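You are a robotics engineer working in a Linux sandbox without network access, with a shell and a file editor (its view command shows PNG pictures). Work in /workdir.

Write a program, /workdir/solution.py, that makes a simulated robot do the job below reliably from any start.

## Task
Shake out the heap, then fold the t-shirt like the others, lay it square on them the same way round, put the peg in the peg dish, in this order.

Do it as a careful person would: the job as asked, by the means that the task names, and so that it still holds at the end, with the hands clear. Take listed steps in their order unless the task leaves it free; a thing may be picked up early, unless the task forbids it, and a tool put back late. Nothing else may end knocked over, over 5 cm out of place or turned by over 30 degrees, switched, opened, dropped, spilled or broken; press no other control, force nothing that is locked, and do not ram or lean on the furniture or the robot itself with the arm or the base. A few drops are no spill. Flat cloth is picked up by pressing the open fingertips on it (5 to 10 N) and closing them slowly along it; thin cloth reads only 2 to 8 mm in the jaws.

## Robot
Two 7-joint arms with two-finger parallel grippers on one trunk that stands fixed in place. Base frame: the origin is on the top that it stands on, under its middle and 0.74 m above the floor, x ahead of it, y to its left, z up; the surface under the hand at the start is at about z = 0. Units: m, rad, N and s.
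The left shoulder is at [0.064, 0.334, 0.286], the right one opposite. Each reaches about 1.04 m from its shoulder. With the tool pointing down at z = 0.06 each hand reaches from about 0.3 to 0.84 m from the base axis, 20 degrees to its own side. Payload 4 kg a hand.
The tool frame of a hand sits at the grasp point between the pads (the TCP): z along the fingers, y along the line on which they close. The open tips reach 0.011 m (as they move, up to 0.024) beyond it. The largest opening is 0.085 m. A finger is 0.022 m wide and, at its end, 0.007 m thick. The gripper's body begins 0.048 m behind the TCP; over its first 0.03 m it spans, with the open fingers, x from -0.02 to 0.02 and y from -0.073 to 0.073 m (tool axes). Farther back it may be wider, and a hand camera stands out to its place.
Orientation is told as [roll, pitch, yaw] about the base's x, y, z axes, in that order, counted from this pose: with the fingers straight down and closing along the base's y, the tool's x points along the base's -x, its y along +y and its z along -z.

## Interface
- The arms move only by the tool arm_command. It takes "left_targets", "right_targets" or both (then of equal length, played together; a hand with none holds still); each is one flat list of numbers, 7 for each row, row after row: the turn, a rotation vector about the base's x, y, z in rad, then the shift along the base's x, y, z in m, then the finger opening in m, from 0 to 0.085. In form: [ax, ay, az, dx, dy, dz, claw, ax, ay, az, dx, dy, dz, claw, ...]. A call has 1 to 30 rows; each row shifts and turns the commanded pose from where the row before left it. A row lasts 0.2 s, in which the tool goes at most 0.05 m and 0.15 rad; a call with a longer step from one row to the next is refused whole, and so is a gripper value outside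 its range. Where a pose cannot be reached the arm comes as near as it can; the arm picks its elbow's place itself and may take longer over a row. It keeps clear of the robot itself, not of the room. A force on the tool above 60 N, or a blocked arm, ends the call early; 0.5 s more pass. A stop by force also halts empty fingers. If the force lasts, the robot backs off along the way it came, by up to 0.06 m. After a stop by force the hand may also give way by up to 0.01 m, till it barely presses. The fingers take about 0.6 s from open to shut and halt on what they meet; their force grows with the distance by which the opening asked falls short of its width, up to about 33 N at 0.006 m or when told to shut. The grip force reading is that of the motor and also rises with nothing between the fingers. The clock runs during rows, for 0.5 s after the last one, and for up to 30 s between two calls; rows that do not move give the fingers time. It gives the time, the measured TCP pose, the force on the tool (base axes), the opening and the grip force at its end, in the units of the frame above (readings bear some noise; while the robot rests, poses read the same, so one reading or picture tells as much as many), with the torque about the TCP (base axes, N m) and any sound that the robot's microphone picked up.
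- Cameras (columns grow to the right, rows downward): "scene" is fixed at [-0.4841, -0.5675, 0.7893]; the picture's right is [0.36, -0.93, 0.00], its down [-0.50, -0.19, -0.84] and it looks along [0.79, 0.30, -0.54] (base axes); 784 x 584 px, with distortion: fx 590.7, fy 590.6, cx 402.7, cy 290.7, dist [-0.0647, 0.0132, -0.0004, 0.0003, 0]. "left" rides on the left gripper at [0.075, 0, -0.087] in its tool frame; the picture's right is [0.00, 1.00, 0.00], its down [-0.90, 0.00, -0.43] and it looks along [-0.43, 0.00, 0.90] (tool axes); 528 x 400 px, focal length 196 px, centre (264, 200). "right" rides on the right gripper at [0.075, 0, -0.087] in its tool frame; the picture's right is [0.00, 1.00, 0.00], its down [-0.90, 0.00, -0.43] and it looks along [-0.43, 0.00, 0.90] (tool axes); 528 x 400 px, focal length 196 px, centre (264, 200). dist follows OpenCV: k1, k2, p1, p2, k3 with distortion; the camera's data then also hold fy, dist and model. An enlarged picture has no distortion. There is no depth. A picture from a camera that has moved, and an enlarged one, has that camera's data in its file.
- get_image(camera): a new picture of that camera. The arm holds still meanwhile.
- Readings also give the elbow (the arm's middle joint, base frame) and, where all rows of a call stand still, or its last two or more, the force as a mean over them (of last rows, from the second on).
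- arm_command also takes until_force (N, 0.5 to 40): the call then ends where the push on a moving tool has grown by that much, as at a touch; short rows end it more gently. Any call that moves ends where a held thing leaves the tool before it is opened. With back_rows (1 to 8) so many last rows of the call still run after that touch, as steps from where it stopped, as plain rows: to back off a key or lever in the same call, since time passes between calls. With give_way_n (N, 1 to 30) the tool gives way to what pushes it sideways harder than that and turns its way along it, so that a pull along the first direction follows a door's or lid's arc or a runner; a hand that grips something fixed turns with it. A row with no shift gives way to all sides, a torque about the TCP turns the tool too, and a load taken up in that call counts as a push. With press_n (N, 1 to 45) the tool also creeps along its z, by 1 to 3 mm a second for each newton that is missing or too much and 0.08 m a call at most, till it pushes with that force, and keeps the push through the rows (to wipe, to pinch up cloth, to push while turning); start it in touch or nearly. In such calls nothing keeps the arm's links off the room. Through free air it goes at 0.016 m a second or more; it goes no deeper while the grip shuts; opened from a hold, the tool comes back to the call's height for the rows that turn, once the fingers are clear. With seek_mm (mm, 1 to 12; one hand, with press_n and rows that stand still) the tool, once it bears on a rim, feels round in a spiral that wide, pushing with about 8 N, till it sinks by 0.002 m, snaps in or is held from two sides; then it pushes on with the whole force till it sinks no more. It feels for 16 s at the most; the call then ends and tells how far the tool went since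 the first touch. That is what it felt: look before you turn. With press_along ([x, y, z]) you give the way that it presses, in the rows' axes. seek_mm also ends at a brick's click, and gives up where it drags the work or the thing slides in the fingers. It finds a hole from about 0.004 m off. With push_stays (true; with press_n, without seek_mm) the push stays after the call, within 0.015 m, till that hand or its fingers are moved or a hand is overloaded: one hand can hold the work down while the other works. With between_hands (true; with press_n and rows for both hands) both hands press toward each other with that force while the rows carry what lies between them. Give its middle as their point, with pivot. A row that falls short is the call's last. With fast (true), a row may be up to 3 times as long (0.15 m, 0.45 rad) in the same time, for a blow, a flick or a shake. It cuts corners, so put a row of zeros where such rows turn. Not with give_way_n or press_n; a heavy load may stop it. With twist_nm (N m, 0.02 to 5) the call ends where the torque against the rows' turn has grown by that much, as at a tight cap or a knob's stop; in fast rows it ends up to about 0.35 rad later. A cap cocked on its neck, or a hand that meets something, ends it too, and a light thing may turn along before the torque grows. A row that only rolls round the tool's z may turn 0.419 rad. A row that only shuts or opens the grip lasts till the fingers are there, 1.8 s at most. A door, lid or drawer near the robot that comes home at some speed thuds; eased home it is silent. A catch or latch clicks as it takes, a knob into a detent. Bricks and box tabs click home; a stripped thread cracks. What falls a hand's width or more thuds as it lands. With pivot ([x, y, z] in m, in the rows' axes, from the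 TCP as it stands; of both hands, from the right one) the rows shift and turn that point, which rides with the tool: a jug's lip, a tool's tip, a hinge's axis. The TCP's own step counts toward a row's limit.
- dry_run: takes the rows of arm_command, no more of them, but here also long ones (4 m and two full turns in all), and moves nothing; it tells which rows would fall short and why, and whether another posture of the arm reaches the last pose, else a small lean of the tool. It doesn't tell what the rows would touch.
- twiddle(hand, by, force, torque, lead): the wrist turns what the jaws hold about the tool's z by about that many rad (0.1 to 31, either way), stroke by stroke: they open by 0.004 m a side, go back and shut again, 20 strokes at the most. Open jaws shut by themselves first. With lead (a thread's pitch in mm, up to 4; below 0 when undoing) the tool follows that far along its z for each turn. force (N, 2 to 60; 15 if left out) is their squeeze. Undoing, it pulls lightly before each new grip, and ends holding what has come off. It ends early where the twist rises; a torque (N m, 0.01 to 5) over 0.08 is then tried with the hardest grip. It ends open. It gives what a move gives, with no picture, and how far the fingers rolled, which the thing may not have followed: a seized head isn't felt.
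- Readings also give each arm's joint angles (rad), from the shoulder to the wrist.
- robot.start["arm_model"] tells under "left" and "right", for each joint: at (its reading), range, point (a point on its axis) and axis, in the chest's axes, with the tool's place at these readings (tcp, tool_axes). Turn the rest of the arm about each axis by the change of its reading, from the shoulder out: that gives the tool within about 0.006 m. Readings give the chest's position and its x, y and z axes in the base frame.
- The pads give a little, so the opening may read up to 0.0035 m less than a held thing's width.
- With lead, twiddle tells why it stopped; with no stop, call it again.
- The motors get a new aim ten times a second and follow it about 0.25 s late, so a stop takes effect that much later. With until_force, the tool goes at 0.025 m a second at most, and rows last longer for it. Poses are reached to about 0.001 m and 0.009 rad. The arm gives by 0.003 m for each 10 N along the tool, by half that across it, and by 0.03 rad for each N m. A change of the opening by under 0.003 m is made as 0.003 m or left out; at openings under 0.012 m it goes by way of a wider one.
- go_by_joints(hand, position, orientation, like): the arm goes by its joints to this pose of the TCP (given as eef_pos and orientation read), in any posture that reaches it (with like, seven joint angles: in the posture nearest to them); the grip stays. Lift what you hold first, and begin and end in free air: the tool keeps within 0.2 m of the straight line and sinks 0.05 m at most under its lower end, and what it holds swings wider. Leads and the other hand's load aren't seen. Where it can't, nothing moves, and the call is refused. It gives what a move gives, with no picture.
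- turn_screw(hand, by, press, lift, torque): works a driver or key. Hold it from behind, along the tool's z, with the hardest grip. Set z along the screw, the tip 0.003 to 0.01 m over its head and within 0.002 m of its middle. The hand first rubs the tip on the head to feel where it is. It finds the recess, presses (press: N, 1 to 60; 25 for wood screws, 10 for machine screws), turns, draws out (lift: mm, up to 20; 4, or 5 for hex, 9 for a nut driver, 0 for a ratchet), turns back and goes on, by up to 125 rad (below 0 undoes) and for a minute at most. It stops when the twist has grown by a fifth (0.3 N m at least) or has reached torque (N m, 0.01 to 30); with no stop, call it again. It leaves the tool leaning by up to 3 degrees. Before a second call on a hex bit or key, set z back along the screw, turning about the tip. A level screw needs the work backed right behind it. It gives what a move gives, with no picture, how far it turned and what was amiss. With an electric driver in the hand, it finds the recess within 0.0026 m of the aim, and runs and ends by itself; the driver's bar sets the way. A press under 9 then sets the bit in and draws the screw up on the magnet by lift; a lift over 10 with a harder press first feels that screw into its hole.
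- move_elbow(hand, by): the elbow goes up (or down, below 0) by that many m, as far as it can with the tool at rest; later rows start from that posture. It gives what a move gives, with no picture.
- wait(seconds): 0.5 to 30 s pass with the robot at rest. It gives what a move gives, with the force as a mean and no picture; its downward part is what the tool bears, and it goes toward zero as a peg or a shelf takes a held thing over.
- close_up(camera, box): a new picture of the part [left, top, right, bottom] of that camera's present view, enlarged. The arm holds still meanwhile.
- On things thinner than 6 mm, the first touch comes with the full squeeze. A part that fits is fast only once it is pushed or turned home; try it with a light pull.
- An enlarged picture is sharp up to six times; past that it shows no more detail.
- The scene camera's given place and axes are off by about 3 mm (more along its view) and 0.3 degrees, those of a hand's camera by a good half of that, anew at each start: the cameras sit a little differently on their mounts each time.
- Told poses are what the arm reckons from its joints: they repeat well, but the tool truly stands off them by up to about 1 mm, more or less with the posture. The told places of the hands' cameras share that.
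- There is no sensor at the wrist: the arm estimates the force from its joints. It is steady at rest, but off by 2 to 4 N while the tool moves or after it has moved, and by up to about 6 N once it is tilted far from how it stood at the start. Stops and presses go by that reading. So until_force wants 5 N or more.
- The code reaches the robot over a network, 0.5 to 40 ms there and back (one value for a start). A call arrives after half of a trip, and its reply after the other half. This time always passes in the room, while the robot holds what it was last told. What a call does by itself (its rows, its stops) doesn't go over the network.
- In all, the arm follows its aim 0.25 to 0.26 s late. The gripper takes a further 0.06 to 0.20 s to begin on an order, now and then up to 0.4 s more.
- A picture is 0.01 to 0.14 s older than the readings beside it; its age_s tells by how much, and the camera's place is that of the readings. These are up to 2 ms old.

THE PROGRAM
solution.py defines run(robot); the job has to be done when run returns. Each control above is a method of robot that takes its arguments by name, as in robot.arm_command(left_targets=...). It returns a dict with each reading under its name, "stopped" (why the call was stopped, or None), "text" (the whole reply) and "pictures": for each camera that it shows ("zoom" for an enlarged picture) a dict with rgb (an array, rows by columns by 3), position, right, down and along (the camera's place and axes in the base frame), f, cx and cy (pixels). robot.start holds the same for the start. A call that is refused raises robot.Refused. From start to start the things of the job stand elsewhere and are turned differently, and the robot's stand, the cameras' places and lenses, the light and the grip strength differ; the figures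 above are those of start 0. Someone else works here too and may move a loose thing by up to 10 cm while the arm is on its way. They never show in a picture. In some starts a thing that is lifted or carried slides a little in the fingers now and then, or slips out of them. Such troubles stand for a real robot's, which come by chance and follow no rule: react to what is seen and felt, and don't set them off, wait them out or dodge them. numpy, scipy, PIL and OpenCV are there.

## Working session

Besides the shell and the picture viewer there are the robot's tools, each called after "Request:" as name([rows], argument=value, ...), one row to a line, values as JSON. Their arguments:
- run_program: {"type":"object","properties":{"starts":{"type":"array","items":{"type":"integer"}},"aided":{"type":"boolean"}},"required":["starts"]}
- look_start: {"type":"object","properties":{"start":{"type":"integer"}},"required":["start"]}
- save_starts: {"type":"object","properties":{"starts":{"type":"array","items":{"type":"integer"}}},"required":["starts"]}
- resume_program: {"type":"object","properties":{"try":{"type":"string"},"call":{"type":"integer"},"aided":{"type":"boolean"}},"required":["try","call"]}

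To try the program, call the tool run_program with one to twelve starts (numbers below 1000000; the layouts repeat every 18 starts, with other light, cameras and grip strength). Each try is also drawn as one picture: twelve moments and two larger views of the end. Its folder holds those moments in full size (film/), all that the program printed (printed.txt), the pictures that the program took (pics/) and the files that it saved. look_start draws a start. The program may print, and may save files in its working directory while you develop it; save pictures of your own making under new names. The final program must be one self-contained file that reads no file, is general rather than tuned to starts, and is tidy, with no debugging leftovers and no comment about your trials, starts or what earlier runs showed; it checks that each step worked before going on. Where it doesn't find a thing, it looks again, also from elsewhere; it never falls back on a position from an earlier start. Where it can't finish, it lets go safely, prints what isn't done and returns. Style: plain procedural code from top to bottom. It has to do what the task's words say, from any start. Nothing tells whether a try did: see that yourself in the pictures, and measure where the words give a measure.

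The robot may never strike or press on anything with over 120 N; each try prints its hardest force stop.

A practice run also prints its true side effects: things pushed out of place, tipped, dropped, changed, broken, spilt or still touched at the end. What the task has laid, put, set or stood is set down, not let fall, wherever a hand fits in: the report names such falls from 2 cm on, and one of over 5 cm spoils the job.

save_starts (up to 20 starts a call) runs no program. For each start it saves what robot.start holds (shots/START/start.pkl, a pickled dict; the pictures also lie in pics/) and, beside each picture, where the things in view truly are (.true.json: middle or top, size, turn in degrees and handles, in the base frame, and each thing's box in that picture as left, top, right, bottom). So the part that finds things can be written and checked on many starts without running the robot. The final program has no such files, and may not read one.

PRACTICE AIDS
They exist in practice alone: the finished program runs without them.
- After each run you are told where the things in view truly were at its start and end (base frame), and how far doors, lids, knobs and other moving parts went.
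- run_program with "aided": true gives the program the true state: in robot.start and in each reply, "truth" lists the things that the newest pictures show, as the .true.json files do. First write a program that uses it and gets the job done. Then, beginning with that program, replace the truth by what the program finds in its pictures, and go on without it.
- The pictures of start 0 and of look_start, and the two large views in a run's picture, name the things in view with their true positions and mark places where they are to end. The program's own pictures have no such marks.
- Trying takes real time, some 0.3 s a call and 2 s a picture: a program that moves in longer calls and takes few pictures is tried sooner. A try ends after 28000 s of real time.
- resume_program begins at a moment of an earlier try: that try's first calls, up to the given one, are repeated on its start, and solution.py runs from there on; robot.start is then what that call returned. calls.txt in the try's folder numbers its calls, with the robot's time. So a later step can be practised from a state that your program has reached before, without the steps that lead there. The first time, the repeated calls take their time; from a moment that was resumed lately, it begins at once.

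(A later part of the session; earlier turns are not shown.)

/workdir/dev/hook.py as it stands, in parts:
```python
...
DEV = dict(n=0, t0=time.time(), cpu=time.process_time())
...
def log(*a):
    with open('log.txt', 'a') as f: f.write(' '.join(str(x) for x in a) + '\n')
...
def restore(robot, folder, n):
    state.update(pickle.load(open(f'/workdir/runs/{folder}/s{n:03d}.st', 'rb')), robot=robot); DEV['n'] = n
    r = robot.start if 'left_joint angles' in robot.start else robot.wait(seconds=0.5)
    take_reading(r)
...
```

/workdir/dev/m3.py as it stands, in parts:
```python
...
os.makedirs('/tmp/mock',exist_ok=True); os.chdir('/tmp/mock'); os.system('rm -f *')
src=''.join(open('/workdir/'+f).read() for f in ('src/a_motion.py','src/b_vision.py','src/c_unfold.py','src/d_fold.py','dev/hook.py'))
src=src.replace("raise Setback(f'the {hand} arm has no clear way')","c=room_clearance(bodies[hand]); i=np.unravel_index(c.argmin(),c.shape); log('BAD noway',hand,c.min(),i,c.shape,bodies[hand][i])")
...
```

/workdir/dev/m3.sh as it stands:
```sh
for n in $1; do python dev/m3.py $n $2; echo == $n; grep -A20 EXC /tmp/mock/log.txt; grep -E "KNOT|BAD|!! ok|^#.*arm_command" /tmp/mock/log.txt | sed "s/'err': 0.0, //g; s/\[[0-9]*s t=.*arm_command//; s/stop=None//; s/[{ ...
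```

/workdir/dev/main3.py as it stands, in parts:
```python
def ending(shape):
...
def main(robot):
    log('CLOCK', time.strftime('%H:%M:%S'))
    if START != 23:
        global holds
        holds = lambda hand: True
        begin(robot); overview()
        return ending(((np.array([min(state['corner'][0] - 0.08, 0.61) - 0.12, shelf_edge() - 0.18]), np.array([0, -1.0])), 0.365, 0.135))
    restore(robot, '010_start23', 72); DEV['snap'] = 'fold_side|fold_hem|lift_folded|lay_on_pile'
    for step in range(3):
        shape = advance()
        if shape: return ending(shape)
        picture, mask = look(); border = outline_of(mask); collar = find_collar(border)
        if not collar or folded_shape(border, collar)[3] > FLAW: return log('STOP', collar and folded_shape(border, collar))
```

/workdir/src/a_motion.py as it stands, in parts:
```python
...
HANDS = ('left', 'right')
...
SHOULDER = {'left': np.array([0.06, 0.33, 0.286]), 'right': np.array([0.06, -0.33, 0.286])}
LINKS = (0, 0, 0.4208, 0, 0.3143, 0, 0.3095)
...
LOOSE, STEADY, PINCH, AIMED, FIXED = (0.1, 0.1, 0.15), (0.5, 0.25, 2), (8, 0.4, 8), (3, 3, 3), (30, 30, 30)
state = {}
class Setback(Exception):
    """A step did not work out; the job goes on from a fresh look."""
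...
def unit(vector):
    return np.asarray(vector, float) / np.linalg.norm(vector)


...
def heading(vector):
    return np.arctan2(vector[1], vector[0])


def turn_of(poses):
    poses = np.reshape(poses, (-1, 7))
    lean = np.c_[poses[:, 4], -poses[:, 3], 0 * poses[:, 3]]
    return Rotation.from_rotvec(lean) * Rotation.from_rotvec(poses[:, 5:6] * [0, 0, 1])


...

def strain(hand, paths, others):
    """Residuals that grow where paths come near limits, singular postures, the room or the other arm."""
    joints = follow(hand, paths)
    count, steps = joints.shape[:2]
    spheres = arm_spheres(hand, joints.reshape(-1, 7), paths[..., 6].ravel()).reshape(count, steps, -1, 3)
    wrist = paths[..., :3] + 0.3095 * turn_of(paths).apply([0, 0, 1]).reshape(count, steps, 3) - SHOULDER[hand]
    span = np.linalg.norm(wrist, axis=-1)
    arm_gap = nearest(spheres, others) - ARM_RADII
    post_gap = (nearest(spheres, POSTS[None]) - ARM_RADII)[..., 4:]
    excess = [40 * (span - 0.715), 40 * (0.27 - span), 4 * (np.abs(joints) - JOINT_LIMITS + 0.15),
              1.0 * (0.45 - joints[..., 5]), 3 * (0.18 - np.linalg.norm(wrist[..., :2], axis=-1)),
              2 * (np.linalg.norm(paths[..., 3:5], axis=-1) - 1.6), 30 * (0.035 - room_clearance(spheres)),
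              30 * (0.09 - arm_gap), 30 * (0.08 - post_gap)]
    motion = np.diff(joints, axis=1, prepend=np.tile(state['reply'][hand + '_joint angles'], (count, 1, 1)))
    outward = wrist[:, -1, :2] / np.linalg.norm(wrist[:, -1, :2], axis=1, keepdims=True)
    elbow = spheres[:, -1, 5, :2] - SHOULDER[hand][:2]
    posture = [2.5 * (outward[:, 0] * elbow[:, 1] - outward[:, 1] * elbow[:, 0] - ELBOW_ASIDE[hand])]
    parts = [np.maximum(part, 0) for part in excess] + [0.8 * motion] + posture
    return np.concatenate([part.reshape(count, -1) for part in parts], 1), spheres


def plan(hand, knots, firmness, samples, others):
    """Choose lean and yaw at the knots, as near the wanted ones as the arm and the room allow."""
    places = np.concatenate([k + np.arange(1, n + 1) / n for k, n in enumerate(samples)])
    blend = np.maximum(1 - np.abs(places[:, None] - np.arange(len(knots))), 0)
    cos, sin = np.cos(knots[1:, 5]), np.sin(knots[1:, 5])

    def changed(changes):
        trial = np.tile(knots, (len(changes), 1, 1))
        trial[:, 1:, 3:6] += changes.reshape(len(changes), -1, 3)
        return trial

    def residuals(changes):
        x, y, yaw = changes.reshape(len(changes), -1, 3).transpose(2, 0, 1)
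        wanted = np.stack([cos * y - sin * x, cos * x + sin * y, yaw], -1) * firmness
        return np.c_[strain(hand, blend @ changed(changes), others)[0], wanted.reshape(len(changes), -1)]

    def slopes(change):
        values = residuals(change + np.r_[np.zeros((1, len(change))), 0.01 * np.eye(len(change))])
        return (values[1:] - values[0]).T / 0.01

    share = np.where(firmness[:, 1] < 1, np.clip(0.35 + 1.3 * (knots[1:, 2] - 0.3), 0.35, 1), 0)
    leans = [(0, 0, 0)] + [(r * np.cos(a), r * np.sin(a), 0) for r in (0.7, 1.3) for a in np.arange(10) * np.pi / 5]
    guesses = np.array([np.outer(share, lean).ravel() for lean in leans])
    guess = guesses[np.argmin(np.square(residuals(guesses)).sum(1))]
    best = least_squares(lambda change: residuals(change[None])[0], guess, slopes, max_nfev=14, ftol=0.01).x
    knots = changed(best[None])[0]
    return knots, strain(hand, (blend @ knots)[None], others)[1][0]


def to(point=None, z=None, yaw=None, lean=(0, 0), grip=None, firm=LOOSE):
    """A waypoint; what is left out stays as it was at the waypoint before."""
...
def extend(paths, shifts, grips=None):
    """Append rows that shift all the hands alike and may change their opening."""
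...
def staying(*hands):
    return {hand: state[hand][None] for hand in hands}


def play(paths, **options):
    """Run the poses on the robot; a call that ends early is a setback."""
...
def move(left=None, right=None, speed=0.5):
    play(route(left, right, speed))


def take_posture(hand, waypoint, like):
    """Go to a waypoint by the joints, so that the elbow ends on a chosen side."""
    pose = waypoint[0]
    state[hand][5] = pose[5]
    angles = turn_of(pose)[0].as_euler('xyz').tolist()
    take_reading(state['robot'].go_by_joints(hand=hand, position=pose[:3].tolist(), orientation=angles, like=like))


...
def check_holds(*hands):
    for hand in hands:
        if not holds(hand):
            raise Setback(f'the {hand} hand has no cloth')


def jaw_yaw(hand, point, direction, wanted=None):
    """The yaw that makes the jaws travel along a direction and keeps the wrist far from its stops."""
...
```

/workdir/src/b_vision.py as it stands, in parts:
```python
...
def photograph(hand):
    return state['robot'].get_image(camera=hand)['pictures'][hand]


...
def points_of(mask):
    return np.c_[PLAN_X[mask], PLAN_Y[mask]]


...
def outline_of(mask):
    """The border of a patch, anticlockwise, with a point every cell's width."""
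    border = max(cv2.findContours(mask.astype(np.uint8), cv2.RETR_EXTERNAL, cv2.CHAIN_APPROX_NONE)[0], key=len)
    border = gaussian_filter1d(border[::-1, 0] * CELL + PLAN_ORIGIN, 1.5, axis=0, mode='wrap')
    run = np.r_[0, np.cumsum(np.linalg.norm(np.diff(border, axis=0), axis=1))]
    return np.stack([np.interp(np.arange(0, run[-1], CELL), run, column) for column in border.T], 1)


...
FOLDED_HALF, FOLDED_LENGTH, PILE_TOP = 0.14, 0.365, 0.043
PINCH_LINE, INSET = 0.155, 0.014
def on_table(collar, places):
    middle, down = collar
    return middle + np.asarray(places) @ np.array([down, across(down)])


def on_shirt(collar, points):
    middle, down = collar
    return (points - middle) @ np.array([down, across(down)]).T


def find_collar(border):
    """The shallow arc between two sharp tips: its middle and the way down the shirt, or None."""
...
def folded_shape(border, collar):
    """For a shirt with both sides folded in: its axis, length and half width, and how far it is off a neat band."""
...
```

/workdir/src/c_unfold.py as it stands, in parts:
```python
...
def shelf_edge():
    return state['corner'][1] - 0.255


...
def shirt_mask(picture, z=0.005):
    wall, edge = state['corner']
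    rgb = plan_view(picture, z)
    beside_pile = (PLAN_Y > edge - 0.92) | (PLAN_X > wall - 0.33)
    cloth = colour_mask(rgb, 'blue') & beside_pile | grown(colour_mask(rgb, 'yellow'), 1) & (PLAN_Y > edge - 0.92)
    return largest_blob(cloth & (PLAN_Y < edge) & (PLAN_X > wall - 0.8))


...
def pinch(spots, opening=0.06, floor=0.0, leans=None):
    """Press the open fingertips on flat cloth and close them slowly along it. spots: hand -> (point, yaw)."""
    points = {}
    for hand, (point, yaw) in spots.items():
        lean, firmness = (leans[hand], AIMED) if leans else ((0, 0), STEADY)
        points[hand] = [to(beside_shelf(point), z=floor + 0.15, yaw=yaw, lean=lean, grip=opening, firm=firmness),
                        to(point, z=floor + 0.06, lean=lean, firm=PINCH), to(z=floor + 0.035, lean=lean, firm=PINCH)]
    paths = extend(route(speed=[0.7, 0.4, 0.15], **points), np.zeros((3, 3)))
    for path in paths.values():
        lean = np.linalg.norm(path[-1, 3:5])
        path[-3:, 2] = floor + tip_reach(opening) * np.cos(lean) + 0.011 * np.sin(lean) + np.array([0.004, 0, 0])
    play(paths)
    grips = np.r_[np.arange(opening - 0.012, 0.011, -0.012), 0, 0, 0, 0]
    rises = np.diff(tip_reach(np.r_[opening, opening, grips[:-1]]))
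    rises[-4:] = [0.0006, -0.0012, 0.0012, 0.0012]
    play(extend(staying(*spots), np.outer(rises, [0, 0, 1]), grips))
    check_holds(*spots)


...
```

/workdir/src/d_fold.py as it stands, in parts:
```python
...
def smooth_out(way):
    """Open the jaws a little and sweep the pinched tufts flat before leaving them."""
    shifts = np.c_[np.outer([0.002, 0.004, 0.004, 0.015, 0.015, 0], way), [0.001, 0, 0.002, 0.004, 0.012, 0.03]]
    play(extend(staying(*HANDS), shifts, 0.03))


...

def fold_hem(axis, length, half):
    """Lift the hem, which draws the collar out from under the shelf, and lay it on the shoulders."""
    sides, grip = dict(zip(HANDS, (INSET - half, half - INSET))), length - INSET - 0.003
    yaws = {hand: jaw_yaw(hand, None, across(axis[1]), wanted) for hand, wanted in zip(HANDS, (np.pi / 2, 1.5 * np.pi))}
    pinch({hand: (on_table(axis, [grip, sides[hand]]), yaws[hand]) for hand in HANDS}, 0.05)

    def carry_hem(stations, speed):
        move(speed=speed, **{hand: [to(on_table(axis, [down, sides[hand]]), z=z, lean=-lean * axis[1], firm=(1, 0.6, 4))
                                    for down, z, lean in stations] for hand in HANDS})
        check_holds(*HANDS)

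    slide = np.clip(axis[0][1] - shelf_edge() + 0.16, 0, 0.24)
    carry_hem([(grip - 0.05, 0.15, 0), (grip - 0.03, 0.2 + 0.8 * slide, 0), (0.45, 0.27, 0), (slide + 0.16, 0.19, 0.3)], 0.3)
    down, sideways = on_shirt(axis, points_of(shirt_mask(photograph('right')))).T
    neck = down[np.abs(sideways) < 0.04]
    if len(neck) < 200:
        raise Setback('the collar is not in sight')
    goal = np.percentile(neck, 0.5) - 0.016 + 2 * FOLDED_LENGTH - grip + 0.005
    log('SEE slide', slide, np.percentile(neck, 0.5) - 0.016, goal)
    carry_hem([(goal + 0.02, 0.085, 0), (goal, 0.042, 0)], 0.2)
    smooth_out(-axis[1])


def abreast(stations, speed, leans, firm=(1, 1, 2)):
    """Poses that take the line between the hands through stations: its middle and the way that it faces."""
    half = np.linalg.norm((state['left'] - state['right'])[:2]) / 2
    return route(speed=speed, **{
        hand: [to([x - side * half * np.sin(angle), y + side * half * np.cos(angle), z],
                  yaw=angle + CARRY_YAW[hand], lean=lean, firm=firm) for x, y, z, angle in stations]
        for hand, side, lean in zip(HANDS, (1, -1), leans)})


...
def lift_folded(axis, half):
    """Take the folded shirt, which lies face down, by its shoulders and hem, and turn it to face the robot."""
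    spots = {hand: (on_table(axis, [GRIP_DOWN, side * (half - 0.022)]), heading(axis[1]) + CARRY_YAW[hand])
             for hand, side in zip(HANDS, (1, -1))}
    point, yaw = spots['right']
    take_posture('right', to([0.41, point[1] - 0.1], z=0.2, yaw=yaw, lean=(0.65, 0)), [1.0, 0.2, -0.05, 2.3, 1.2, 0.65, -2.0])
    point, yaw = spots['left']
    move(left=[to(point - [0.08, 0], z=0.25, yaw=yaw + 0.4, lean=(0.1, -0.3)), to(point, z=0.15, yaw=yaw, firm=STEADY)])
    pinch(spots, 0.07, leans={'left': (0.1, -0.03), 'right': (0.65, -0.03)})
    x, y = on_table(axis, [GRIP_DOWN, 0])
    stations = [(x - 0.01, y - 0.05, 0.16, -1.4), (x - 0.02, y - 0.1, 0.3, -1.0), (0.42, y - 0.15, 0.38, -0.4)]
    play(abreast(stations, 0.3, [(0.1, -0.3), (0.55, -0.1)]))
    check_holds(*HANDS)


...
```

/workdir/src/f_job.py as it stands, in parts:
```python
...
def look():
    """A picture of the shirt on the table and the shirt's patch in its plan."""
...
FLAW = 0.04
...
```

```bash
cd /workdir; python - <<'E'
import re
s=open('src/d_fold.py').read()
a=s.index('def fold_hem'); b=s.index('def abreast')
s=s[:a]+'''def fold_hem(axis, length, half):
    """Lift the hem, which draws the collar out from under the shelf, and lay it on the shoulders."""
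    sides, grip = dict(zip(HANDS, (0.025 - half, half - 0.025))), length - INSET
    yaws = {hand: jaw_yaw(hand, None, axis[1], wanted) for hand, wanted in zip(HANDS, (0, 2 * np.pi))}
    pinch({hand: (on_table(axis, [grip, sides[hand]]), yaws[hand]) for hand in HANDS}, 0.05)

    def carry_hem(stations, speed):
        move(speed=speed, **{hand: [to(on_table(axis, [down, sides[hand]]), z=z, lean=-lean * axis[1], firm=(0.6, 1, 4))
                                    for down, z, lean in stations] for hand in HANDS})
        check_holds(*HANDS)

    slide = np.clip(axis[0][1] - shelf_edge() + 0.17, 0, 0.24)
    pull = max(slide - 0.19, -0.05)
    carry_hem([(grip + pull, 0.16, 0), (grip + pull, 0.37, 0), (slide + 0.3, 0.3, 0), (slide + 0.16, 0.19, 0)], 0.3)
    down, sideways = on_shirt(axis, points_of(shirt_mask(photograph('right')))).T
    neck = down[np.abs(sideways) < 0.04]
    if len(neck) < 200:
        raise Setback('the collar is not in sight')
    goal = np.percentile(neck, 0.5) - 0.016 + 2 * FOLDED_LENGTH - length + 0.025
    log('SEE slide', slide, np.percentile(neck, 0.5) - 0.016, goal)
    carry_hem([(goal + 0.03, 0.085, -0.2), (goal, 0.042, -0.3)], 0.2)
    smooth_out(-axis[1])


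'''+s[b:]
s=s.replace('''    point, yaw = spots['right']
    take_posture('right', to([0.41, point[1] - 0.1], z=0.2, yaw=yaw, lean=(0.65, 0)), [1.0, 0.2, -0.05, 2.3, 1.2, 0.65, -2.0])
    point, yaw = spots['left']
    move(left=[to(point - [0.08, 0], z=0.25, yaw=yaw + 0.4, lean=(0.1, -0.3)), to(point, z=0.15, yaw=yaw, firm=STEADY)])
    pinch(spots, 0.07, leans''','''    point, yaw = spots['left']
    move(left=[to(point - [0.08, 0], z=0.25, yaw=yaw + 0.4, lean=(0.1, -0.3)), to(point, z=0.15, yaw=yaw, firm=STEADY)])
    point, yaw = spots['right']
    take_posture('right', to([0.41, point[1] - 0.1], z=0.2, yaw=yaw, lean=(0.65, 0)), [1.0, 0.2, -0.05, 2.3, 1.2, 0.65, -2.0])
    pinch(spots, 0.07, 0.002, leans''')
open('src/d_fold.py','w').write(s)
s=open('src/c_unfold.py').read()
s=s.replace('''    play(extend(staying(*spots), np.outer(rises, [0, 0, 1]), grips))
    check_holds(*spots)''','''    paths = extend(staying(*spots), np.outer(rises, [0, 0, 1]), grips)
    try:
        play(paths)
    except Setback:  # the robot may take the easing of the fingertips for a lost grip
        reached = max(state['reply'][hand + '_grip_width'] for hand in spots)
        play({hand: path[path[:, 6] < reached] for hand, path in paths.items()})
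    check_holds(*spots)''')
open('src/c_unfold.py','w').write(s)
E
bash dev/m3.sh "12 0 2 6 14" fold_hem "fold_hem|KNOT|BAD" 2>&1 | cut -c1-190 | head -120
```

```text
== 12
KNOT r [ 0.55 -0.44 0.15 0.31 -0.48 6.1 ] [0.23 0.52 0.22 1.94 0.76 0.54 2.27]
KNOT r [ 0.55 -0.44 0.06 0.37 0.05 6.28] [-0.61 0.67 -0.42 2. 0.57 0.19 2.91]
KNOT r [ 0.55 -0.44 0.04 0.28 0.05 6.29] [-0.6 0.75 -0.44 1.92 0.57 0.3 2.93]
KNOT l [ 0.33 -0.44 0.15 0.09 -0.67 0.05] [ 1.28 0.94 0.24 1.11 -0.69 0.53 2.37]
KNOT l [ 0.33 -0.44 0.06 0.21 -0.24 -0. ] [ 1.37 1.32 0.55 0.42 -0.43 1.16 1.96]
KNOT l [ 0.33 -0.44 0.04 0.23 -0.22 -0. ] [ 1.37 1.38 0.57 0.36 -0.42 1.17 1.92]
#11 attempt>fold_hem>pinch rows=16 !! ok dt=4.6 arm=0.129 left room 0.083, j6 0.567, lim 0.194, right room 0.069, j6 0.2, lim 0.141
#12 attempt>fold_hem>pinch rows=8 !! ok dt=2.1 arm=0.139 left room 0.083, j6 1.258, lim 0.743, right room 0.073, j6 0.27, lim 0.148
KNOT r [ 0.55 -0.47 0.16 0.54 0.03 6.19] [-0.93 0.52 -0.69 2.05 0.5 0.2 2.97]
KNOT r [ 0.55 -0.47 0.37 0.23 -0.33 6.23] [-0.59 0.34 -0.7 1.41 0.58 1.29 2.91]
KNOT r [ 0.55 -0.29 0.3 0.1 0.23 6.26] [-0.61 0.5 -0.86 1.42 0.18 1.23 2.91]
KNOT r [ 0.55 -0.15 0.19 0.06 0.21 6.29] [-0.24 0.65 -0.76 1.55 0.32 0.96 2.6 ]
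KNOT l [ 0.33 -0.47 0.16 0. 0. -0. ] [ 1.2 1.35 0.56 -0.03 -0.52 1.73 1.85]
KNOT l [ 0.33 -0.47 0.37 0. 0. -0. ] [ 0.32 2. 0.35 -2.89 -0.97 3.28 1.02]
KNOT l [ 0.33 -0.29 0.3 0. -0. -0. ] [ 2.39 -8.22 11.64 -1.28 2.37 0.1 2.89]
KNOT l [ 0.33 -0.15 0.19 0. -0. -0. ] [ 2.81 -6.75 10.42 -3.45 0.58 -0.21 8.92]
#13 attempt>fold_hem rows=14 !! BAD dt=5.3 arm=0.121 left err 0.14, room 0.077, j6 1.373, lim 0.007, right room 0.025, j6 0.206, lim 0.079
KNOT r [ 0.55 -0.05 0.08 0.05 0.24 6.29] [ 0.04 0.86 -0.64 1.52 0.41 0.75 2.41]
KNOT r [ 0.55 -0.02 0.04 0.05 0.07 6.29] [ 0.27 0.95 -0.5 1.39 0.49 0.85 2.26]
KNOT l [ 0.33 -0.05 0.08 -0.21 0.48 0.03] [ 1.51 1.46 1.65 1.19 -1.08 2.01 2.92]
KNOT l [ 0.33 -0.02 0.04 -0.25 0.45 0.08] [ 1.51 1.52 1.62 1.32 -1.12 1.94 2.97]
#15 attempt>fold_hem rows=6 !! BAD dt=1.7 arm=0.123 left room 0.101, j6 1.866, lim 0.016, right room 0.031, j6 0.744, lim 0.467
#16 attempt>fold_hem>smooth_out rows=7 !! BAD dt=1.9 arm=0.119 left room 0.097, j6 1.857, lim -0.004, right room 0.034, j6 0.841, lim 0.789
#17 overview rows=13 !! BAD dt=3.4 arm=0.112 left room 0.012, j6 1.771, lim -0.002, right room 0.033, j6 0.703, lim 0.269
BAD noway left -0.014693025659438377 (np.int64(8), np.int64(9)) (9, 17) [0.597 0.022 0.341]
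#21 attempt>lift_folded>pinch rows=7 !! BAD dt=2.0 arm=0.140 left room -0.017, j6 1.558, lim 0.075, right room 0.072, j6 0.547, lim 0.129
#22 attempt>lift_folded>pinch rows=9 !! BAD dt=2.3 arm=0.140 left room -0.017, j6 1.574, lim 0.109, right room 0.072, j6 0.609, lim 0.169
#23 attempt>lift_folded rows=9 !! BAD dt=2.9 arm=0.142 left room -0.009, j6 1.493, lim 0.107, right room 0.097, j6 0.599, lim 0.149
#25 attempt>lay_on_pile rows=9 !! BAD dt=3.0 arm=0.162 left err 0.021, room 0.061, j6 1.262, lim -0.004, right room 0.123, j6 1.554, lim 0.129
#28 overview rows=8 !! BAD dt=3.2 arm=0.129 left err 0.005, room 0.125, j6 1.235, lim -0.002, right room 0.045, j6 1.501, lim 0.254
== 0
KNOT r [ 0.6 -0.44 0.15 0.35 -0.41 6.18] [0.1 0.56 0.12 1.83 0.71 0.52 2.45]
KNOT r [ 0.6 -0.44 0.06 0.42 0.05 6.28] [-0.59 0.73 -0.42 1.9 0.56 0.19 2.92]
KNOT r [ 0.6 -0.44 0.04 0.38 0.02 6.29] [-0.51 0.78 -0.34 1.87 0.58 0.19 2.9 ]
KNOT l [ 0.38 -0.44 0.15 0.21 -0.6 0.03] [ 1.14 1. -0.07 0.94 0.05 0.57 1.9 ]
KNOT l [ 0.38 -0.44 0.06 0.38 -0.24 -0. ] [1.3 1.37 0.13 0.31 0.19 1.13 1.79]
KNOT l [ 0.38 -0.44 0.04 0.42 -0.22 -0. ] [1.32 1.45 0.15 0.22 0.21 1.16 1.77]
#10 attempt>fold_hem>pinch rows=17 !! ok dt=4.6 arm=0.132 left room 0.076, j6 0.593, lim 0.241, right room 0.081, j6 0.153, lim 0.147
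#11 attempt>fold_hem>pinch rows=8 !! ok dt=2.1 arm=0.135 left room 0.076, j6 1.219, lim 0.689, right room 0.081, j6 0.153, lim 0.184
KNOT r [ 0.6 -0.47 0.16 0.13 -0.23 6.28] [-0.37 0.64 -0.36 1.53 0.55 0.91 2.91]
KNOT r [ 0.6 -0.47 0.37 0.21 -0.49 6.27] [-0.2 0.43 -0.33 1.28 0.66 1.33 2.92]
KNOT r [ 0.6 -0.3 0.3 0.07 -0.13 6.28] [-0.11 0.56 -0.45 1.18 0.38 1.43 2.82]
KNOT r [ 0.6 -0.16 0.19 -0.03 -0. 6.29] [ 0.07 0.77 -0.48 1.18 0.33 1.29 2.62]
KNOT l [ 0.38 -0.47 0.16 0.16 -0.58 0. ] [ 1.14 1.13 -0.07 0.59 -0.03 0.83 2. ]
KNOT l [ 0.38 -0.47 0.37 0.19 -0.82 -0. ] [ 1.1 0.88 -0.13 0.61 -0.07 0.83 2.03]
KNOT l [ 0.38 -0.3 0.3 0.08 -0.35 -0. ] [ 1.01 0.74 -0.1 0.84 -0.04 1.21 2.07]
KNOT l [ 0.38 -0.16 0.19 0.01 -0. 0. ] [ 0.97 0.73 -0.04 1.15 0.04 1.25 2.12]
#12 attempt>fold_hem rows=14 !! ok dt=3.4 arm=0.131 left room 0.098, j6 0.792, lim 0.787, right room 0.057, j6 0.253, lim 0.129
KNOT r [ 0.6 -0.05 0.08 -0.02 -0.13 6.29] [ 0.37 1. -0.37 1.03 0.43 1.26 2.4 ]
KNOT r [ 0.6 -0.02 0.04 0.01 -0.18 6.29] [ 0.46 1.1 -0.33 0.96 0.48 1.25 2.33]
KNOT l [ 0.38 -0.05 0.08 -0.02 -0.02 0. ] [ 0.8 0.7 -0.09 1.62 0.04 0.82 2.25]
KNOT l [ 0.38 -0.02 0.04 -0.01 -0.01 0. ] [ 0.77 0.74 -0.07 1.74 0.05 0.66 2.27]
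#14 attempt>fold_hem rows=6 !! ok dt=1.7 arm=0.137 left room 0.097, j6 0.661, lim 0.787, right room 0.057, j6 1.239, lim 0.449
#15 attempt>fold_hem>smooth_out rows=7 !! BAD dt=1.9 arm=0.125 left room 0.07, j6 0.641, lim 0.696, right room 0.051, j6 1.239, lim 0.625
== 2
KNOT r [ 0.6 -0.39 0.15 0.21 -0.17 6.23] [-0.25 0.61 -0.38 1.64 0.55 0.8 2.66]
KNOT r [ 0.6 -0.39 0.06 0.34 0.01 6.28] [-0.38 0.72 -0.38 1.85 0.62 0.33 2.71]
KNOT r [ 0.6 -0.39 0.04 0.3 0.01 6.28] [-0.35 0.78 -0.35 1.82 0.64 0.32 2.7 ]
KNOT l [ 0.38 -0.39 0.15 0.14 -0.29 0.03] [ 1.15 1.06 -0.04 0.66 0.07 1.1 1.92]
KNOT l [ 0.38 -0.39 0.06 0.24 -0.13 -0. ] [1.23 1.29 0.04 0.42 0.15 1.23 1.89]
KNOT l [ 0.38 -0.39 0.04 0.26 -0.12 -0. ] [1.24 1.33 0.06 0.42 0.16 1.2 1.86]
#10 attempt>fold_hem>pinch rows=17 !! ok dt=4.6 arm=0.131 left room 0.082, j6 1.13, lim 0.233, right room 0.082, j6 0.291, lim 0.292
#11 attempt>fold_hem>pinch rows=8 !! ok dt=2.1 arm=0.152 left room 0.082, j6 1.211, lim 0.821, right room 0.082, j6 0.291, lim 0.391
KNOT r [ 0.6 -0.42 0.16 0.49 0.29 6.17] [-1.02 0.75 -0.98 1.84 0.43 0.44 3. ]
KNOT r [ 0.6 -0.42 0.37 0.18 -0.2 6.27] [-0.5 0.51 -0.82 1.16 0.6 1.49 2.89]
KNOT r [ 0.6 -0.24 0.3 0.03 -0.02 6.28] [-0.22 0.68 -0.84 1.09 0.52 1.54 2.64]
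KNOT r [ 0.6 -0.1 0.19 -0.05 -0. 6.28] [ 0.06 0.9 -0.79 1.05 0.56 1.44 2.41]
KNOT l [ 0.38 -0.42 0.16 0.39 -0.16 -0.01] [ 1.29 1.37 0.15 -0.02 0.18 1.51 1.89]
KNOT l [ 0.38 -0.42 0.37 -0.06 -0.8 0.01] [ 1.08 1.41 -0.25 -0.7 -0.18 1.75 2. ]
KNOT l [ 0.38 -0.24 0.3 0.07 -0.32 -0. ] [ 1.03 1.5 -0.06 -1.04 -0.07 2.37 2.06]
KNOT l [ 0.38 -0.1 0.19 -0.07 -0.03 0. ] [ 0.91 1.75 -0.04 -1.33 -0.1 2.74 2.15]
#12 attempt>fold_hem rows=14 !! BAD dt=3.5 arm=0.147 left err 0.005, room 0.103, j6 0.972, lim 0.558, right room 0.052, j6 0.309, lim 0.053
KNOT r [ 0.6 0. 0.08 -0.02 -0.14 6.29] [ 0.39 1.14 -0.65 0.82 0.67 1.44 2.26]
KNOT r [ 0.6 0.03 0.04 0.02 -0.19 6.29] [ 0.5 1.24 -0.6 0.72 0.72 1.43 2.22]
KNOT l [ 0.38 0. 0.08 -0.04 -0.04 0. ] [ 0.77 0.62 0.03 1.78 -0.11 0.74 2.47]
KNOT l [ 0.38 0.03 0.04 -0.03 -0.03 0. ] [ 0.74 0.68 0.03 1.88 -0.1 0.59 2.51]
#14 attempt>fold_hem rows=6 !! ok dt=1.7 arm=0.139 left room 0.107, j6 0.586, lim 0.55, right room 0.054, j6 1.409, lim 0.611
#15 attempt>fold_hem>smooth_out rows=7 !! ok dt=1.9 arm=0.126 left room 0.089, j6 0.573, lim 0.485, right room 0.049, j6 1.421, lim 0.423
== 6
KNOT r [ 0.6 -0.33 0.15 0.19 -0.07 6.23] [-0.07 0.58 -0.16 1.64 0.24 0.75 2.86]
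KNOT r [ 0.6 -0.33 0.06 0.23 0. 6.28] [-0.13 0.71 -0.18 1.76 0.26 0.46 2.92]
KNOT r [ 0.6 -0.33 0.04 0.2 0. 6.28] [-0.12 0.77 -0.17 1.74 0.27 0.45 2.92]
KNOT l [ 0.38 -0.33 0.15 0.24 -0.32 -0.06] [ 1.15 0.88 -0.04 1.09 0.17 0.79 1.93]
KNOT l [ 0.38 -0.33 0.06 0.12 -0.03 -0. ] [ 1.16 1.24 -0.04 0.52 0.14 1.31 1.94]
KNOT l [ 0.38 -0.33 0.04 0.15 -0.02 -0. ] [ 1.17 1.28 -0.02 0.5 0.16 1.29 1.93]
#10 attempt>fold_hem>pinch rows=17 !! ok dt=4.9 arm=0.144 left room 0.086, j6 0.801, lim 0.351, right room 0.085, j6 0.424, lim 0.166
#11 attempt>fold_hem>pinch rows=8 !! ok dt=2.1 arm=0.160 left room 0.086, j6 1.289, lim 0.743, right room 0.085, j6 0.424, lim 0.176
KNOT r [ 0.6 -0.36 0.16 0.14 0.08 6.12] [-0.33 0.62 -0.34 1.54 0.13 0.88 2.96]
KNOT r [ 0.6 -0.36 0.37 0.28 0.06 6.1 ] [-0.36 0.37 -0.38 1.27 0.08 1.25 2.96]
KNOT r [ 0.6 -0.19 0.3 -0.07 0.31 6.27] [-0.14 0.68 -0.48 1.02 -0.02 1.49 2.88]
KNOT r [ 0.6 -0.05 0.19 -0.06 0.15 6.29] [ 0.22 0.83 -0.4 1.03 0.14 1.3 2.61]
KNOT l [ 0.38 -0.36 0.16 0.01 0. -0.02] [ 1.15 1.53 -0.05 -0.46 0.07 2.05 2.04]
KNOT l [ 0.38 -0.36 0.37 0.16 -0.02 -0. ] [ 1.2 1.36 0.01 -0.67 0.15 2.35 2.05]
KNOT l [ 0.38 -0.19 0.3 -0.11 -0.27 -0.01] [ 1. 1.49 -0.23 -1.04 -0.02 2.52 2.14]
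KNOT l [ 0.38 -0.05 0.19 0.02 -0.02 0. ] [ 0.87 1.79 -0. -1.54 0.01 2.87 2.29]
#12 attempt>fold_hem rows=14 !! BAD dt=5.4 arm=0.118 left err 0.071, room 0.106, j6 1.375, lim -0.004, right room 0.048, j6 0.482, lim 0.085
KNOT r [ 0.6 0.06 0.08 -0.03 0.02 6.29] [ 0.51 1.09 -0.29 0.81 0.23 1.28 2.43]
KNOT r [ 0.6 0.09 0.04 0.01 -0.02 6.29] [ 0.59 1.18 -0.25 0.72 0.27 1.27 2.38]
KNOT l [0.38 0.06 0.08 0.02 0.23 0.26] [ 1.57 1.15 1.45 1.79 -0.94 1.33 2.97]
KNOT l [0.38 0.09 0.04 0.09 0.27 0.2 ] [ 1.6 1.21 1.4 1.92 -1.02 1.16 3.1 ]
#14 attempt>fold_hem rows=6 !! ok dt=1.7 arm=0.130 left room 0.11, j6 1.12, lim -0.004, right room 0.055, j6 1.26, lim 0.45
#15 attempt>fold_hem>smooth_out rows=7 !! BAD dt=1.9 arm=0.113 left room 0.108, j6 0.964, lim -0.004, right room 0.077, j6 1.26, lim 0.547
#16 overview rows=12 !! BAD dt=3.2 arm=0.124 left room 0.07, j6 1.019, lim 0.056, right room 0.082, j6 1.376, lim 0.204
#18 attempt>lift_folded rows=8 !! BAD dt=2.5 arm=0.215 left room 0.002, j6 0.544, lim 0.015 !! ok swing 1.20 e=0.000 
#20 attempt>lift_folded>pinch rows=7 !! BAD dt=2.0 arm=0.220 left room -0.1, j6 0.659, lim -0.004, right room 0.074, j6 0.554, lim 0.416
#21 attempt>lift_folded>pinch rows=9 !! BAD dt=2.3 arm=0.220 left room -0.1, j6 1.041, lim -0.004, right room 0.074, j6 0.554, lim 0.573
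#22 attempt>lift_folded rows=9 !! BAD dt=2.9 arm=0.200 left err 0.051, room -0.105, j6 1.098, lim -0.004, right room 0.098, j6 0.607, lim 0.414
#23 attempt>lay_on_pile rows=13 !! BAD dt=5.3 arm=0.220 left err 0.226, room -0.046, j6 -0.127, lim -0.004, right room 0.123, j6 1.116, lim 0.215
BAD setback a hand fell short
#24 attempt>let_go rows=6 !! BAD dt=1.7 arm=0.233 left room -0.038, j6 -0.216, lim -0.004, right room 0.123, j6 1.825, lim 0.101
#25 overview rows=8 !! BAD dt=3.3 arm=0.246 left room -0.018, j6 -0.663, lim 0.016, right room 0.13, j6 1.814, lim 0.113
== 14
KNOT r [ 0.6 -0.45 0.15 0.39 -0.43 6.15] [0.17 0.56 0.21 1.88 0.75 0.45 2.36]
KNOT r [ 0.6 -0.45 0.06 0.41 0.06 6.28] [-0.63 0.74 -0.46 1.88 0.57 0.22 2.94]
KNOT r [ 0.6 -0.45 0.04 0.35 0.05 6.29] [-0.58 0.8 -0.43 1.84 0.58 0.27 2.93]
KNOT l [ 0.38 -0.45 0.15 0.19 -0.63 0.04] [ 1.29 1. 0.31 0.99 -0.57 0.57 2.27]
KNOT l [ 0.38 -0.45 0.06 0.36 -0.26 -0. ] [ 1.37 1.36 0.61 0.38 -0.35 1.09 1.91]
KNOT l [ 0.38 -0.45 0.04 0.4 -0.23 -0. ] [ 1.38 1.43 0.64 0.31 -0.33 1.11 1.86]
#11 attempt>fold_hem>pinch rows=17 !! ok dt=4.7 arm=0.129 left err 0.001, room 0.082, j6 0.609, lim 0.203, right room 0.077, j6 0.231, lim 0.133
```

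```bash
cd /workdir; python - <<'E'
s=open('src/a_motion.py').read()
s=s.replace('''def strain(hand, paths, others):''','''def wrists_of(hand, poses):
    """Where the wrist stands from its shoulder."""
    return poses[..., :3] + LINKS[6] * turn_of(poses).apply([0, 0, 1]).reshape(poses.shape[:-1] + (3,)) - SHOULDER[hand]


def strain(hand, paths, others):''')
s=s.replace('''    wrist = paths[..., :3] + 0.3095 * turn_of(paths).apply([0, 0, 1]).reshape(count, steps, 3) - SHOULDER[hand]
''','''    wrist = wrists_of(hand, paths)
''')
s=s.replace('''    guesses = np.array([np.outer(share, lean).ravel() for lean in leans])
''','''    outward = (knots[1:, :3] - SHOULDER[hand]) * [1, 1, 0]
    reaching = np.arange(0, 1.5, 0.05)[:, None, None] * outward / np.linalg.norm(outward, axis=1, keepdims=True)
    spans = np.linalg.norm(wrists_of(hand, changed(reaching)[:, 1:]), axis=-1)
    reaching = reaching[np.argmin(np.maximum(spans, 0.7), axis=0), np.arange(len(outward))]
    guesses = np.array([(np.outer(share, lean) + reaching).ravel() for lean in leans])
''')
open('src/a_motion.py','w').write(s)
s=open('src/d_fold.py').read()
s=s.replace('''    sides, grip = dict(zip(HANDS, (0.025 - half, half - 0.025))), length - INSET
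    yaws = {hand: jaw_yaw(hand, None, axis[1], wanted) for hand, wanted in zip(HANDS, (0, 2 * np.pi))}
''','''    sides, grip = dict(zip(HANDS, (0.022 - half, half - 0.022))), length - INSET
    yaws = {'left': heading(axis[1]) + np.pi / 2 - 0.5, 'right': heading(axis[1]) + 1.5 * np.pi + 0.5}
''')
s=s.replace("pull = max(slide - 0.19, -0.05)","pull = np.clip(slide - 0.19, -0.05, 0.03)")
open('src/d_fold.py','w').write(s)
E
sed -i 's/cut -c1-200/cut -c1-170/' dev/m3.sh
bash dev/m3.sh "12 0 2 6" fold_hem "fold_hem|KNOT|BAD" 2>&1 | sed 's/attempt>//'
```

```text
== 12
KNOT r [ 0.56 -0.44 0.15 0.44 -0.01 3.69] [-0.15 0.43 0.19 2.01 -0.58 0.33 1.35]
KNOT r [ 0.56 -0.44 0.06 0.46 0.26 3.64] [-0.73 0.72 -0.36 1.99 -0.9 0.26 1.84]
KNOT r [ 0.56 -0.44 0.04 0.45 0.26 3.64] [-0.74 0.79 -0.39 1.99 -0.91 0.2 1.87]
KNOT l [ 0.33 -0.44 0.15 0.09 -0.39 -0.47] [ 1.29 1.1 0.28 0.63 -0.35 1.06 2.5 ]
KNOT l [ 0.33 -0.44 0.06 0.22 -0.27 -0.5 ] [ 1.37 1.26 0.38 0.53 -0.26 1.04 2.43]
KNOT l [ 0.33 -0.44 0.04 0.23 -0.26 -0.5 ] [ 1.37 1.31 0.39 0.51 -0.25 1.03 2.41]
#11 fold_hem>pinch rows=15 !! ok dt=3.7 arm=0.127 left room 0.085, j6 1.077, lim 0.191, right room 0.031, j6 0.143, lim 0.321
#12 fold_hem>pinch rows=8 !! ok dt=2.1 arm=0.152 left room 0.085, j6 1.077, lim 0.641, right room 0.039, j6 0.143, lim 0.549
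KNOT r [ 0.56 -0.47 0.16 0.48 0.13 3.66] [-0.55 0.47 -0.11 1.94 -0.68 0.45 1.56]
KNOT r [ 0.56 -0.47 0.37 0.63 -0.14 3.65] [-0.16 0.08 0.17 1.79 -0.13 0.63 0.91]
KNOT r [ 0.56 -0.29 0.3 0.59 -0.04 3.65] [0.19 0.13 0.06 1.94 0.22 0.5 0.22]
KNOT r [ 0.56 -0.15 0.19 0.5 0.04 3.66] [ 0.5 0.39 0.1 1.95 0.36 0.35 -0.21]
KNOT l [ 0.33 -0.47 0.16 0.01 -0.51 -0.5 ] [ 1.23 1.16 0.25 0.47 -0.46 1.05 2.59]
KNOT l [ 0.33 -0.47 0.37 0. -0.76 -0.5 ] [ 1.18 0.92 0.2 0.47 -0.52 1.08 2.61]
KNOT l [ 0.33 -0.29 0.3 0.1 -0.49 -0.5 ] [ 1.26 0.58 0.28 1.2 -0.38 0.92 2.75]
KNOT l [ 0.33 -0.15 0.19 0.12 -0.27 -0.5 ] [ 1.26 0.51 0.33 1.64 -0.3 0.75 2.84]
#13 fold_hem rows=14 !! ok dt=3.3 arm=0.131 left room 0.085, j6 0.734, lim 0.219, right room 0.032, j6 0.191, lim 0.545
KNOT r [ 0.56 -0.05 0.08 0.41 -0.12 3.68] [ 0.81 0.73 0.18 1.68 0.46 0.54 -0.54]
KNOT r [ 0.56 -0.02 0.04 0.39 -0.19 3.68] [ 0.87 0.87 0.19 1.55 0.45 0.62 -0.59]
KNOT l [ 0.33 -0.05 0.08 0.32 -0.14 -0.5 ] [ 1.43 0.58 0.47 2.07 -0.15 0.26 2.72]
KNOT l [ 0.33 -0.02 0.04 0.3 0.03 -0.5 ] [ 1.46 0.71 0.51 2.02 -0.13 0.36 2.69]
#15 fold_hem rows=6 !! ok dt=1.7 arm=0.135 left room 0.105, j6 0.257, lim 0.224, right room 0.031, j6 0.378, lim 0.597
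#16 fold_hem>smooth_out rows=7 !! ok dt=1.9 arm=0.138 left room 0.103, j6 0.323, lim 0.329, right room 0.027, j6 0.619, lim 0.974
== 0
KNOT r [ 0.6 -0.44 0.15 0.27 -0.14 3.64] [-0.02 0.57 0.2 1.7 -0.03 0.59 0.7 ]
KNOT r [ 0.6 -0.44 0.06 0.32 0.17 3.64] [-0.49 0.75 -0.21 1.73 -0.29 0.44 1.1 ]
KNOT r [ 0.6 -0.44 0.04 0.32 0.17 3.64] [-0.5 0.8 -0.23 1.74 -0.3 0.39 1.13]
KNOT l [ 0.38 -0.44 0.15 0.41 -0.7 -0.49] [1.28 0.95 0.07 1.18 0.41 0.24 2.02]
KNOT l [ 0.38 -0.44 0.06 0.4 -0.4 -0.5 ] [1.28 1.19 0. 0.77 0.39 0.71 2.13]
KNOT l [ 0.38 -0.44 0.04 0.36 -0.33 -0.5 ] [ 1.26 1.29 -0.04 0.59 0.37 0.86 2.2 ]
#10 fold_hem>pinch rows=16 !! ok dt=3.7 arm=0.146 left room 0.075, j6 0.242, lim 0.25, right room 0.056, j6 0.356, lim 0.309
#11 fold_hem>pinch rows=8 !! ok dt=2.1 arm=0.151 left room 0.075, j6 0.861, lim 0.839, right room 0.07, j6 0.356, lim 0.785
KNOT r [ 0.6 -0.47 0.16 0.13 0.02 3.64] [-0.28 0.64 0.03 1.45 -0.09 0.92 0.85]
KNOT r [ 0.6 -0.47 0.37 0.24 -0.19 3.64] [-0.11 0.4 0.12 1.2 0.09 1.26 0.7 ]
KNOT r [ 0.6 -0.3 0.3 0.2 -0.09 3.65] [0.16 0.44 0.06 1.34 0.09 1.17 0.38]
KNOT r [ 0.6 -0.16 0.19 0.12 -0. 3.65] [0.33 0.63 0.01 1.36 0.04 1.03 0.17]
KNOT l [ 0.38 -0.47 0.16 0.08 -0.56 -0.5 ] [ 1.08 1.19 -0.3 0.47 0.14 0.95 2.48]
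KNOT l [ 0.38 -0.47 0.37 0.01 -0.84 -0.5 ] [ 0.98 0.97 -0.44 0.47 0.02 0.97 2.55]
KNOT l [ 0.38 -0.3 0.3 0.04 -0.45 -0.5 ] [ 0.85 0.71 -0.37 0.98 0.08 1.06 2.53]
KNOT l [ 0.38 -0.16 0.19 0.06 -0.17 -0.5 ] [ 0.8 0.63 -0.29 1.39 0.16 0.97 2.54]
#12 fold_hem rows=14 !! ok dt=3.3 arm=0.139 left room 0.095, j6 0.861, lim 0.499, right room 0.034, j6 0.428, lim 0.771
KNOT r [ 0.6 -0.05 0.08 0.01 -0.11 3.65] [ 0.54 0.94 0.04 1.09 0.08 1.15 -0.04]
KNOT r [ 0.6 -0.02 0.04 0.01 -0.15 3.65] [ 0.6 1.05 0.06 1. 0.09 1.16 -0.11]
KNOT l [ 0.38 -0.05 0.08 0.05 -0.08 -0.5 ] [ 0.7 0.67 -0.25 1.73 0.24 0.67 2.56]
KNOT l [ 0.38 -0.02 0.04 0.07 -0.05 -0.5 ] [ 0.72 0.71 -0.19 1.83 0.29 0.54 2.53]
#14 fold_hem rows=6 !! ok dt=1.7 arm=0.142 left room 0.091, j6 0.535, lim 0.489, right room 0.034, j6 1.037, lim 0.881
#15 fold_hem>smooth_out rows=7 !! ok dt=1.9 arm=0.133 left room 0.067, j6 0.514, lim 0.439, right room 0.034, j6 1.159, lim 0.698
== 2
KNOT r [ 0.6 -0.39 0.15 0.16 -0.09 3.63] [-0.13 0.61 -0.12 1.58 0.22 0.8 0.39]
KNOT r [ 0.6 -0.39 0.06 0.22 0.12 3.64] [-0.37 0.76 -0.29 1.69 0.09 0.52 0.6 ]
KNOT r [ 0.6 -0.39 0.04 0.21 0.11 3.64] [-0.35 0.8 -0.27 1.69 0.1 0.48 0.59]
KNOT l [ 0.38 -0.39 0.15 0.05 -0.32 -0.46] [ 1.08 1.06 -0.15 0.67 0.05 1.1 2.44]
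KNOT l [ 0.38 -0.39 0.06 0.19 -0.17 -0.5 ] [ 1.19 1.25 -0.04 0.51 0.17 1.16 2.39]
KNOT l [ 0.38 -0.39 0.04 0.21 -0.15 -0.5 ] [ 1.2 1.29 -0.02 0.5 0.18 1.14 2.38]
#10 fold_hem>pinch rows=15 !! ok dt=3.5 arm=0.139 left room 0.085, j6 1.138, lim 0.24, right room 0.046, j6 0.448, lim 0.302
#11 fold_hem>pinch rows=8 !! ok dt=2.1 arm=0.160 left room 0.085, j6 1.14, lim 0.659, right room 0.061, j6 0.448, lim 0.828
KNOT r [ 0.6 -0.42 0.16 0.08 -0.04 3.64] [-0.25 0.65 -0.19 1.45 0.17 0.97 0.52]
KNOT r [ 0.6 -0.42 0.37 0.2 -0.2 3.64] [-0.15 0.41 -0.16 1.18 0.26 1.35 0.48]
KNOT r [ 0.6 -0.24 0.3 0.17 -0.09 3.65] [ 0.11 0.49 -0.21 1.27 0.25 1.26 0.15]
KNOT r [ 0.6 -0.1 0.19 0.09 0. 3.65] [ 0.29 0.71 -0.24 1.24 0.22 1.13 -0.05]
KNOT l [ 0.38 -0.42 0.16 0.1 -0.37 -0.5 ] [ 1.12 1.14 -0.11 0.47 0.04 1.16 2.48]
KNOT l [ 0.38 -0.42 0.37 0.11 -0.63 -0.5 ] [ 1.06 0.89 -0.18 0.47 -0.03 1.17 2.52]
KNOT l [ 0.38 -0.24 0.3 0.14 -0.3 -0.5 ] [ 1. 0.61 -0.11 1.09 0.05 1.12 2.55]
KNOT l [ 0.38 -0.1 0.19 0.1 0. -0.5 ] [ 0.95 0.59 -0.05 1.43 0.13 1.07 2.58]
#12 fold_hem rows=14 !! ok dt=3.3 arm=0.131 left room 0.104, j6 1.072, lim 0.477, right room 0.032, j6 0.513, lim 0.687
KNOT r [ 0.6 0. 0.08 0.02 -0.1 3.65] [ 0.52 1.03 -0.18 0.92 0.27 1.26 -0.21]
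KNOT r [ 0.6 0.03 0.04 0.04 -0.15 3.65] [ 0.6 1.14 -0.16 0.82 0.29 1.26 -0.27]
KNOT l [ 0.38 0. 0.08 0.06 -0.01 -0.5 ] [ 0.77 0.6 -0.08 1.84 0.14 0.66 2.7 ]
KNOT l [ 0.38 0.03 0.04 0.07 -0. -0.5 ] [ 0.75 0.66 -0.05 1.95 0.17 0.49 2.71]
#14 fold_hem rows=6 !! ok dt=1.7 arm=0.143 left room 0.106, j6 0.491, lim 0.348, right room 0.034, j6 1.139, lim 0.781
#15 fold_hem>smooth_out rows=7 !! ok dt=1.9 arm=0.137 left room 0.099, j6 0.474, lim 0.266, right room 0.039, j6 1.259, lim 0.571
== 6
KNOT r [ 0.6 -0.33 0.15 0.02 -0.2 3.64] [0.18 0.69 0.13 1.41 0.13 1.04 0.35]
KNOT r [ 0.6 -0.33 0.06 -0.05 -0.03 3.64] [0.02 0.85 0.03 1.4 0.01 0.95 0.49]
KNOT r [ 0.6 -0.33 0.04 -0.06 -0.03 3.64] [0.02 0.89 0.03 1.4 0.01 0.91 0.48]
KNOT l [ 0.38 -0.33 0.15 0.06 -0.3 -0.47] [ 1.03 0.94 -0.15 0.93 0.05 0.98 2.47]
KNOT l [ 0.38 -0.33 0.06 0.06 -0.06 -0.5 ] [ 1.12 1.23 -0.09 0.52 0.12 1.31 2.47]
KNOT l [ 0.38 -0.33 0.04 0.07 -0.05 -0.5 ] [ 1.13 1.27 -0.08 0.51 0.13 1.29 2.46]
#10 fold_hem>pinch rows=15 !! ok dt=3.5 arm=0.133 left room 0.085, j6 0.997, lim 0.356, right room 0.036, j6 0.877, lim 0.27
#11 fold_hem>pinch rows=8 !! ok dt=2.1 arm=0.139 left room 0.085, j6 1.284, lim 0.576, right room 0.039, j6 0.877, lim 1.114
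KNOT r [ 0.6 -0.36 0.16 0.02 -0.07 3.64] [-0. 0.67 0.04 1.39 0.05 1.06 0.51]
KNOT r [ 0.6 -0.36 0.37 0.2 -0.16 3.64] [0.07 0.41 0.07 1.17 0.13 1.37 0.48]
KNOT r [ 0.6 -0.19 0.3 0.13 -0.05 3.64] [0.31 0.53 0.01 1.17 0.09 1.33 0.19]
KNOT r [ 0.6 -0.05 0.19 0.06 0.03 3.64] [ 0.46 0.76 -0.03 1.1 0.03 1.21 0.01]
KNOT l [ 0.38 -0.36 0.16 0.01 -0.33 -0.5 ] [ 1.04 1.04 -0.16 0.69 0. 1.12 2.54]
KNOT l [ 0.38 -0.36 0.37 0.06 -0.61 -0.5 ] [ 0.96 0.75 -0.23 0.75 -0.07 1.09 2.57]
KNOT l [ 0.38 -0.19 0.3 0.14 -0.25 -0.5 ] [ 0.93 0.53 -0.13 1.22 0.06 1.11 2.58]
KNOT l [ 0.38 -0.05 0.19 0.1 0.02 -0.5 ] [ 0.88 0.51 -0.07 1.57 0.15 1.02 2.62]
#12 fold_hem rows=14 !! ok dt=3.3 arm=0.133 left room 0.104, j6 1.021, lim 0.439, right room 0.032, j6 0.901, lim 0.669
KNOT r [ 0.6 0.06 0.08 0.02 -0.08 3.65] [ 0.65 1.09 0.01 0.77 0.07 1.32 -0.16]
KNOT r [ 0.6 0.09 0.04 0.05 -0.11 3.65] [ 0.71 1.2 0.03 0.66 0.09 1.31 -0.22]
KNOT l [ 0.38 0.06 0.08 0.06 -0. -0.5 ] [ 0.67 0.55 -0.09 1.95 0.16 0.6 2.76]
KNOT l [ 0.38 0.09 0.04 0.07 0.01 -0.5 ] [ 0.65 0.62 -0.06 2.05 0.19 0.44 2.77]
#14 fold_hem rows=6 !! ok dt=1.7 arm=0.136 left room 0.106, j6 0.438, lim 0.286, right room 0.035, j6 1.213, lim 0.718
#15 fold_hem>smooth_out rows=7 !! ok dt=1.9 arm=0.134 left room 0.105, j6 0.426, lim 0.186, right room 0.042, j6 1.314, lim 0.44
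```

```bash
cd /workdir; bash dev/m3.sh "12 0 2 6 14 9" nothing "BAD" 2>&1 | sed 's/attempt>//'
python - <<'E'
s=open('/workdir/dev/main3.py').read()
a=s.index("    restore(robot, '010_start23'")
s=s[:a]+'''    restore(robot, '012_start23', 89); DEV['snap'] = 'fold_side|fold_hem|lift_folded|lay_on_pile'
    fold_hem((np.array([0.546, 0.281]), unit([-0.012, -1.0])), 0.678, 0.130)
    picture, mask = look(); border = outline_of(mask); collar = find_collar(border)
    shape = collar and folded_shape(border, collar); log('SHAPE', shape)
    if shape and shape[3] < FLAW and abs(shape[1] - FOLDED_LENGTH) < 0.045: ending(shape)
'''
open('/workdir/dev/main3.py','w').write(s)
E
./mk.sh src/a_motion.py src/b_vision.py src/c_unfold.py src/d_fold.py src/f_job.py dev/hook.py dev/main3.py
```

```text
== 12
== 0
== 2
== 6
== 14
== 9
```

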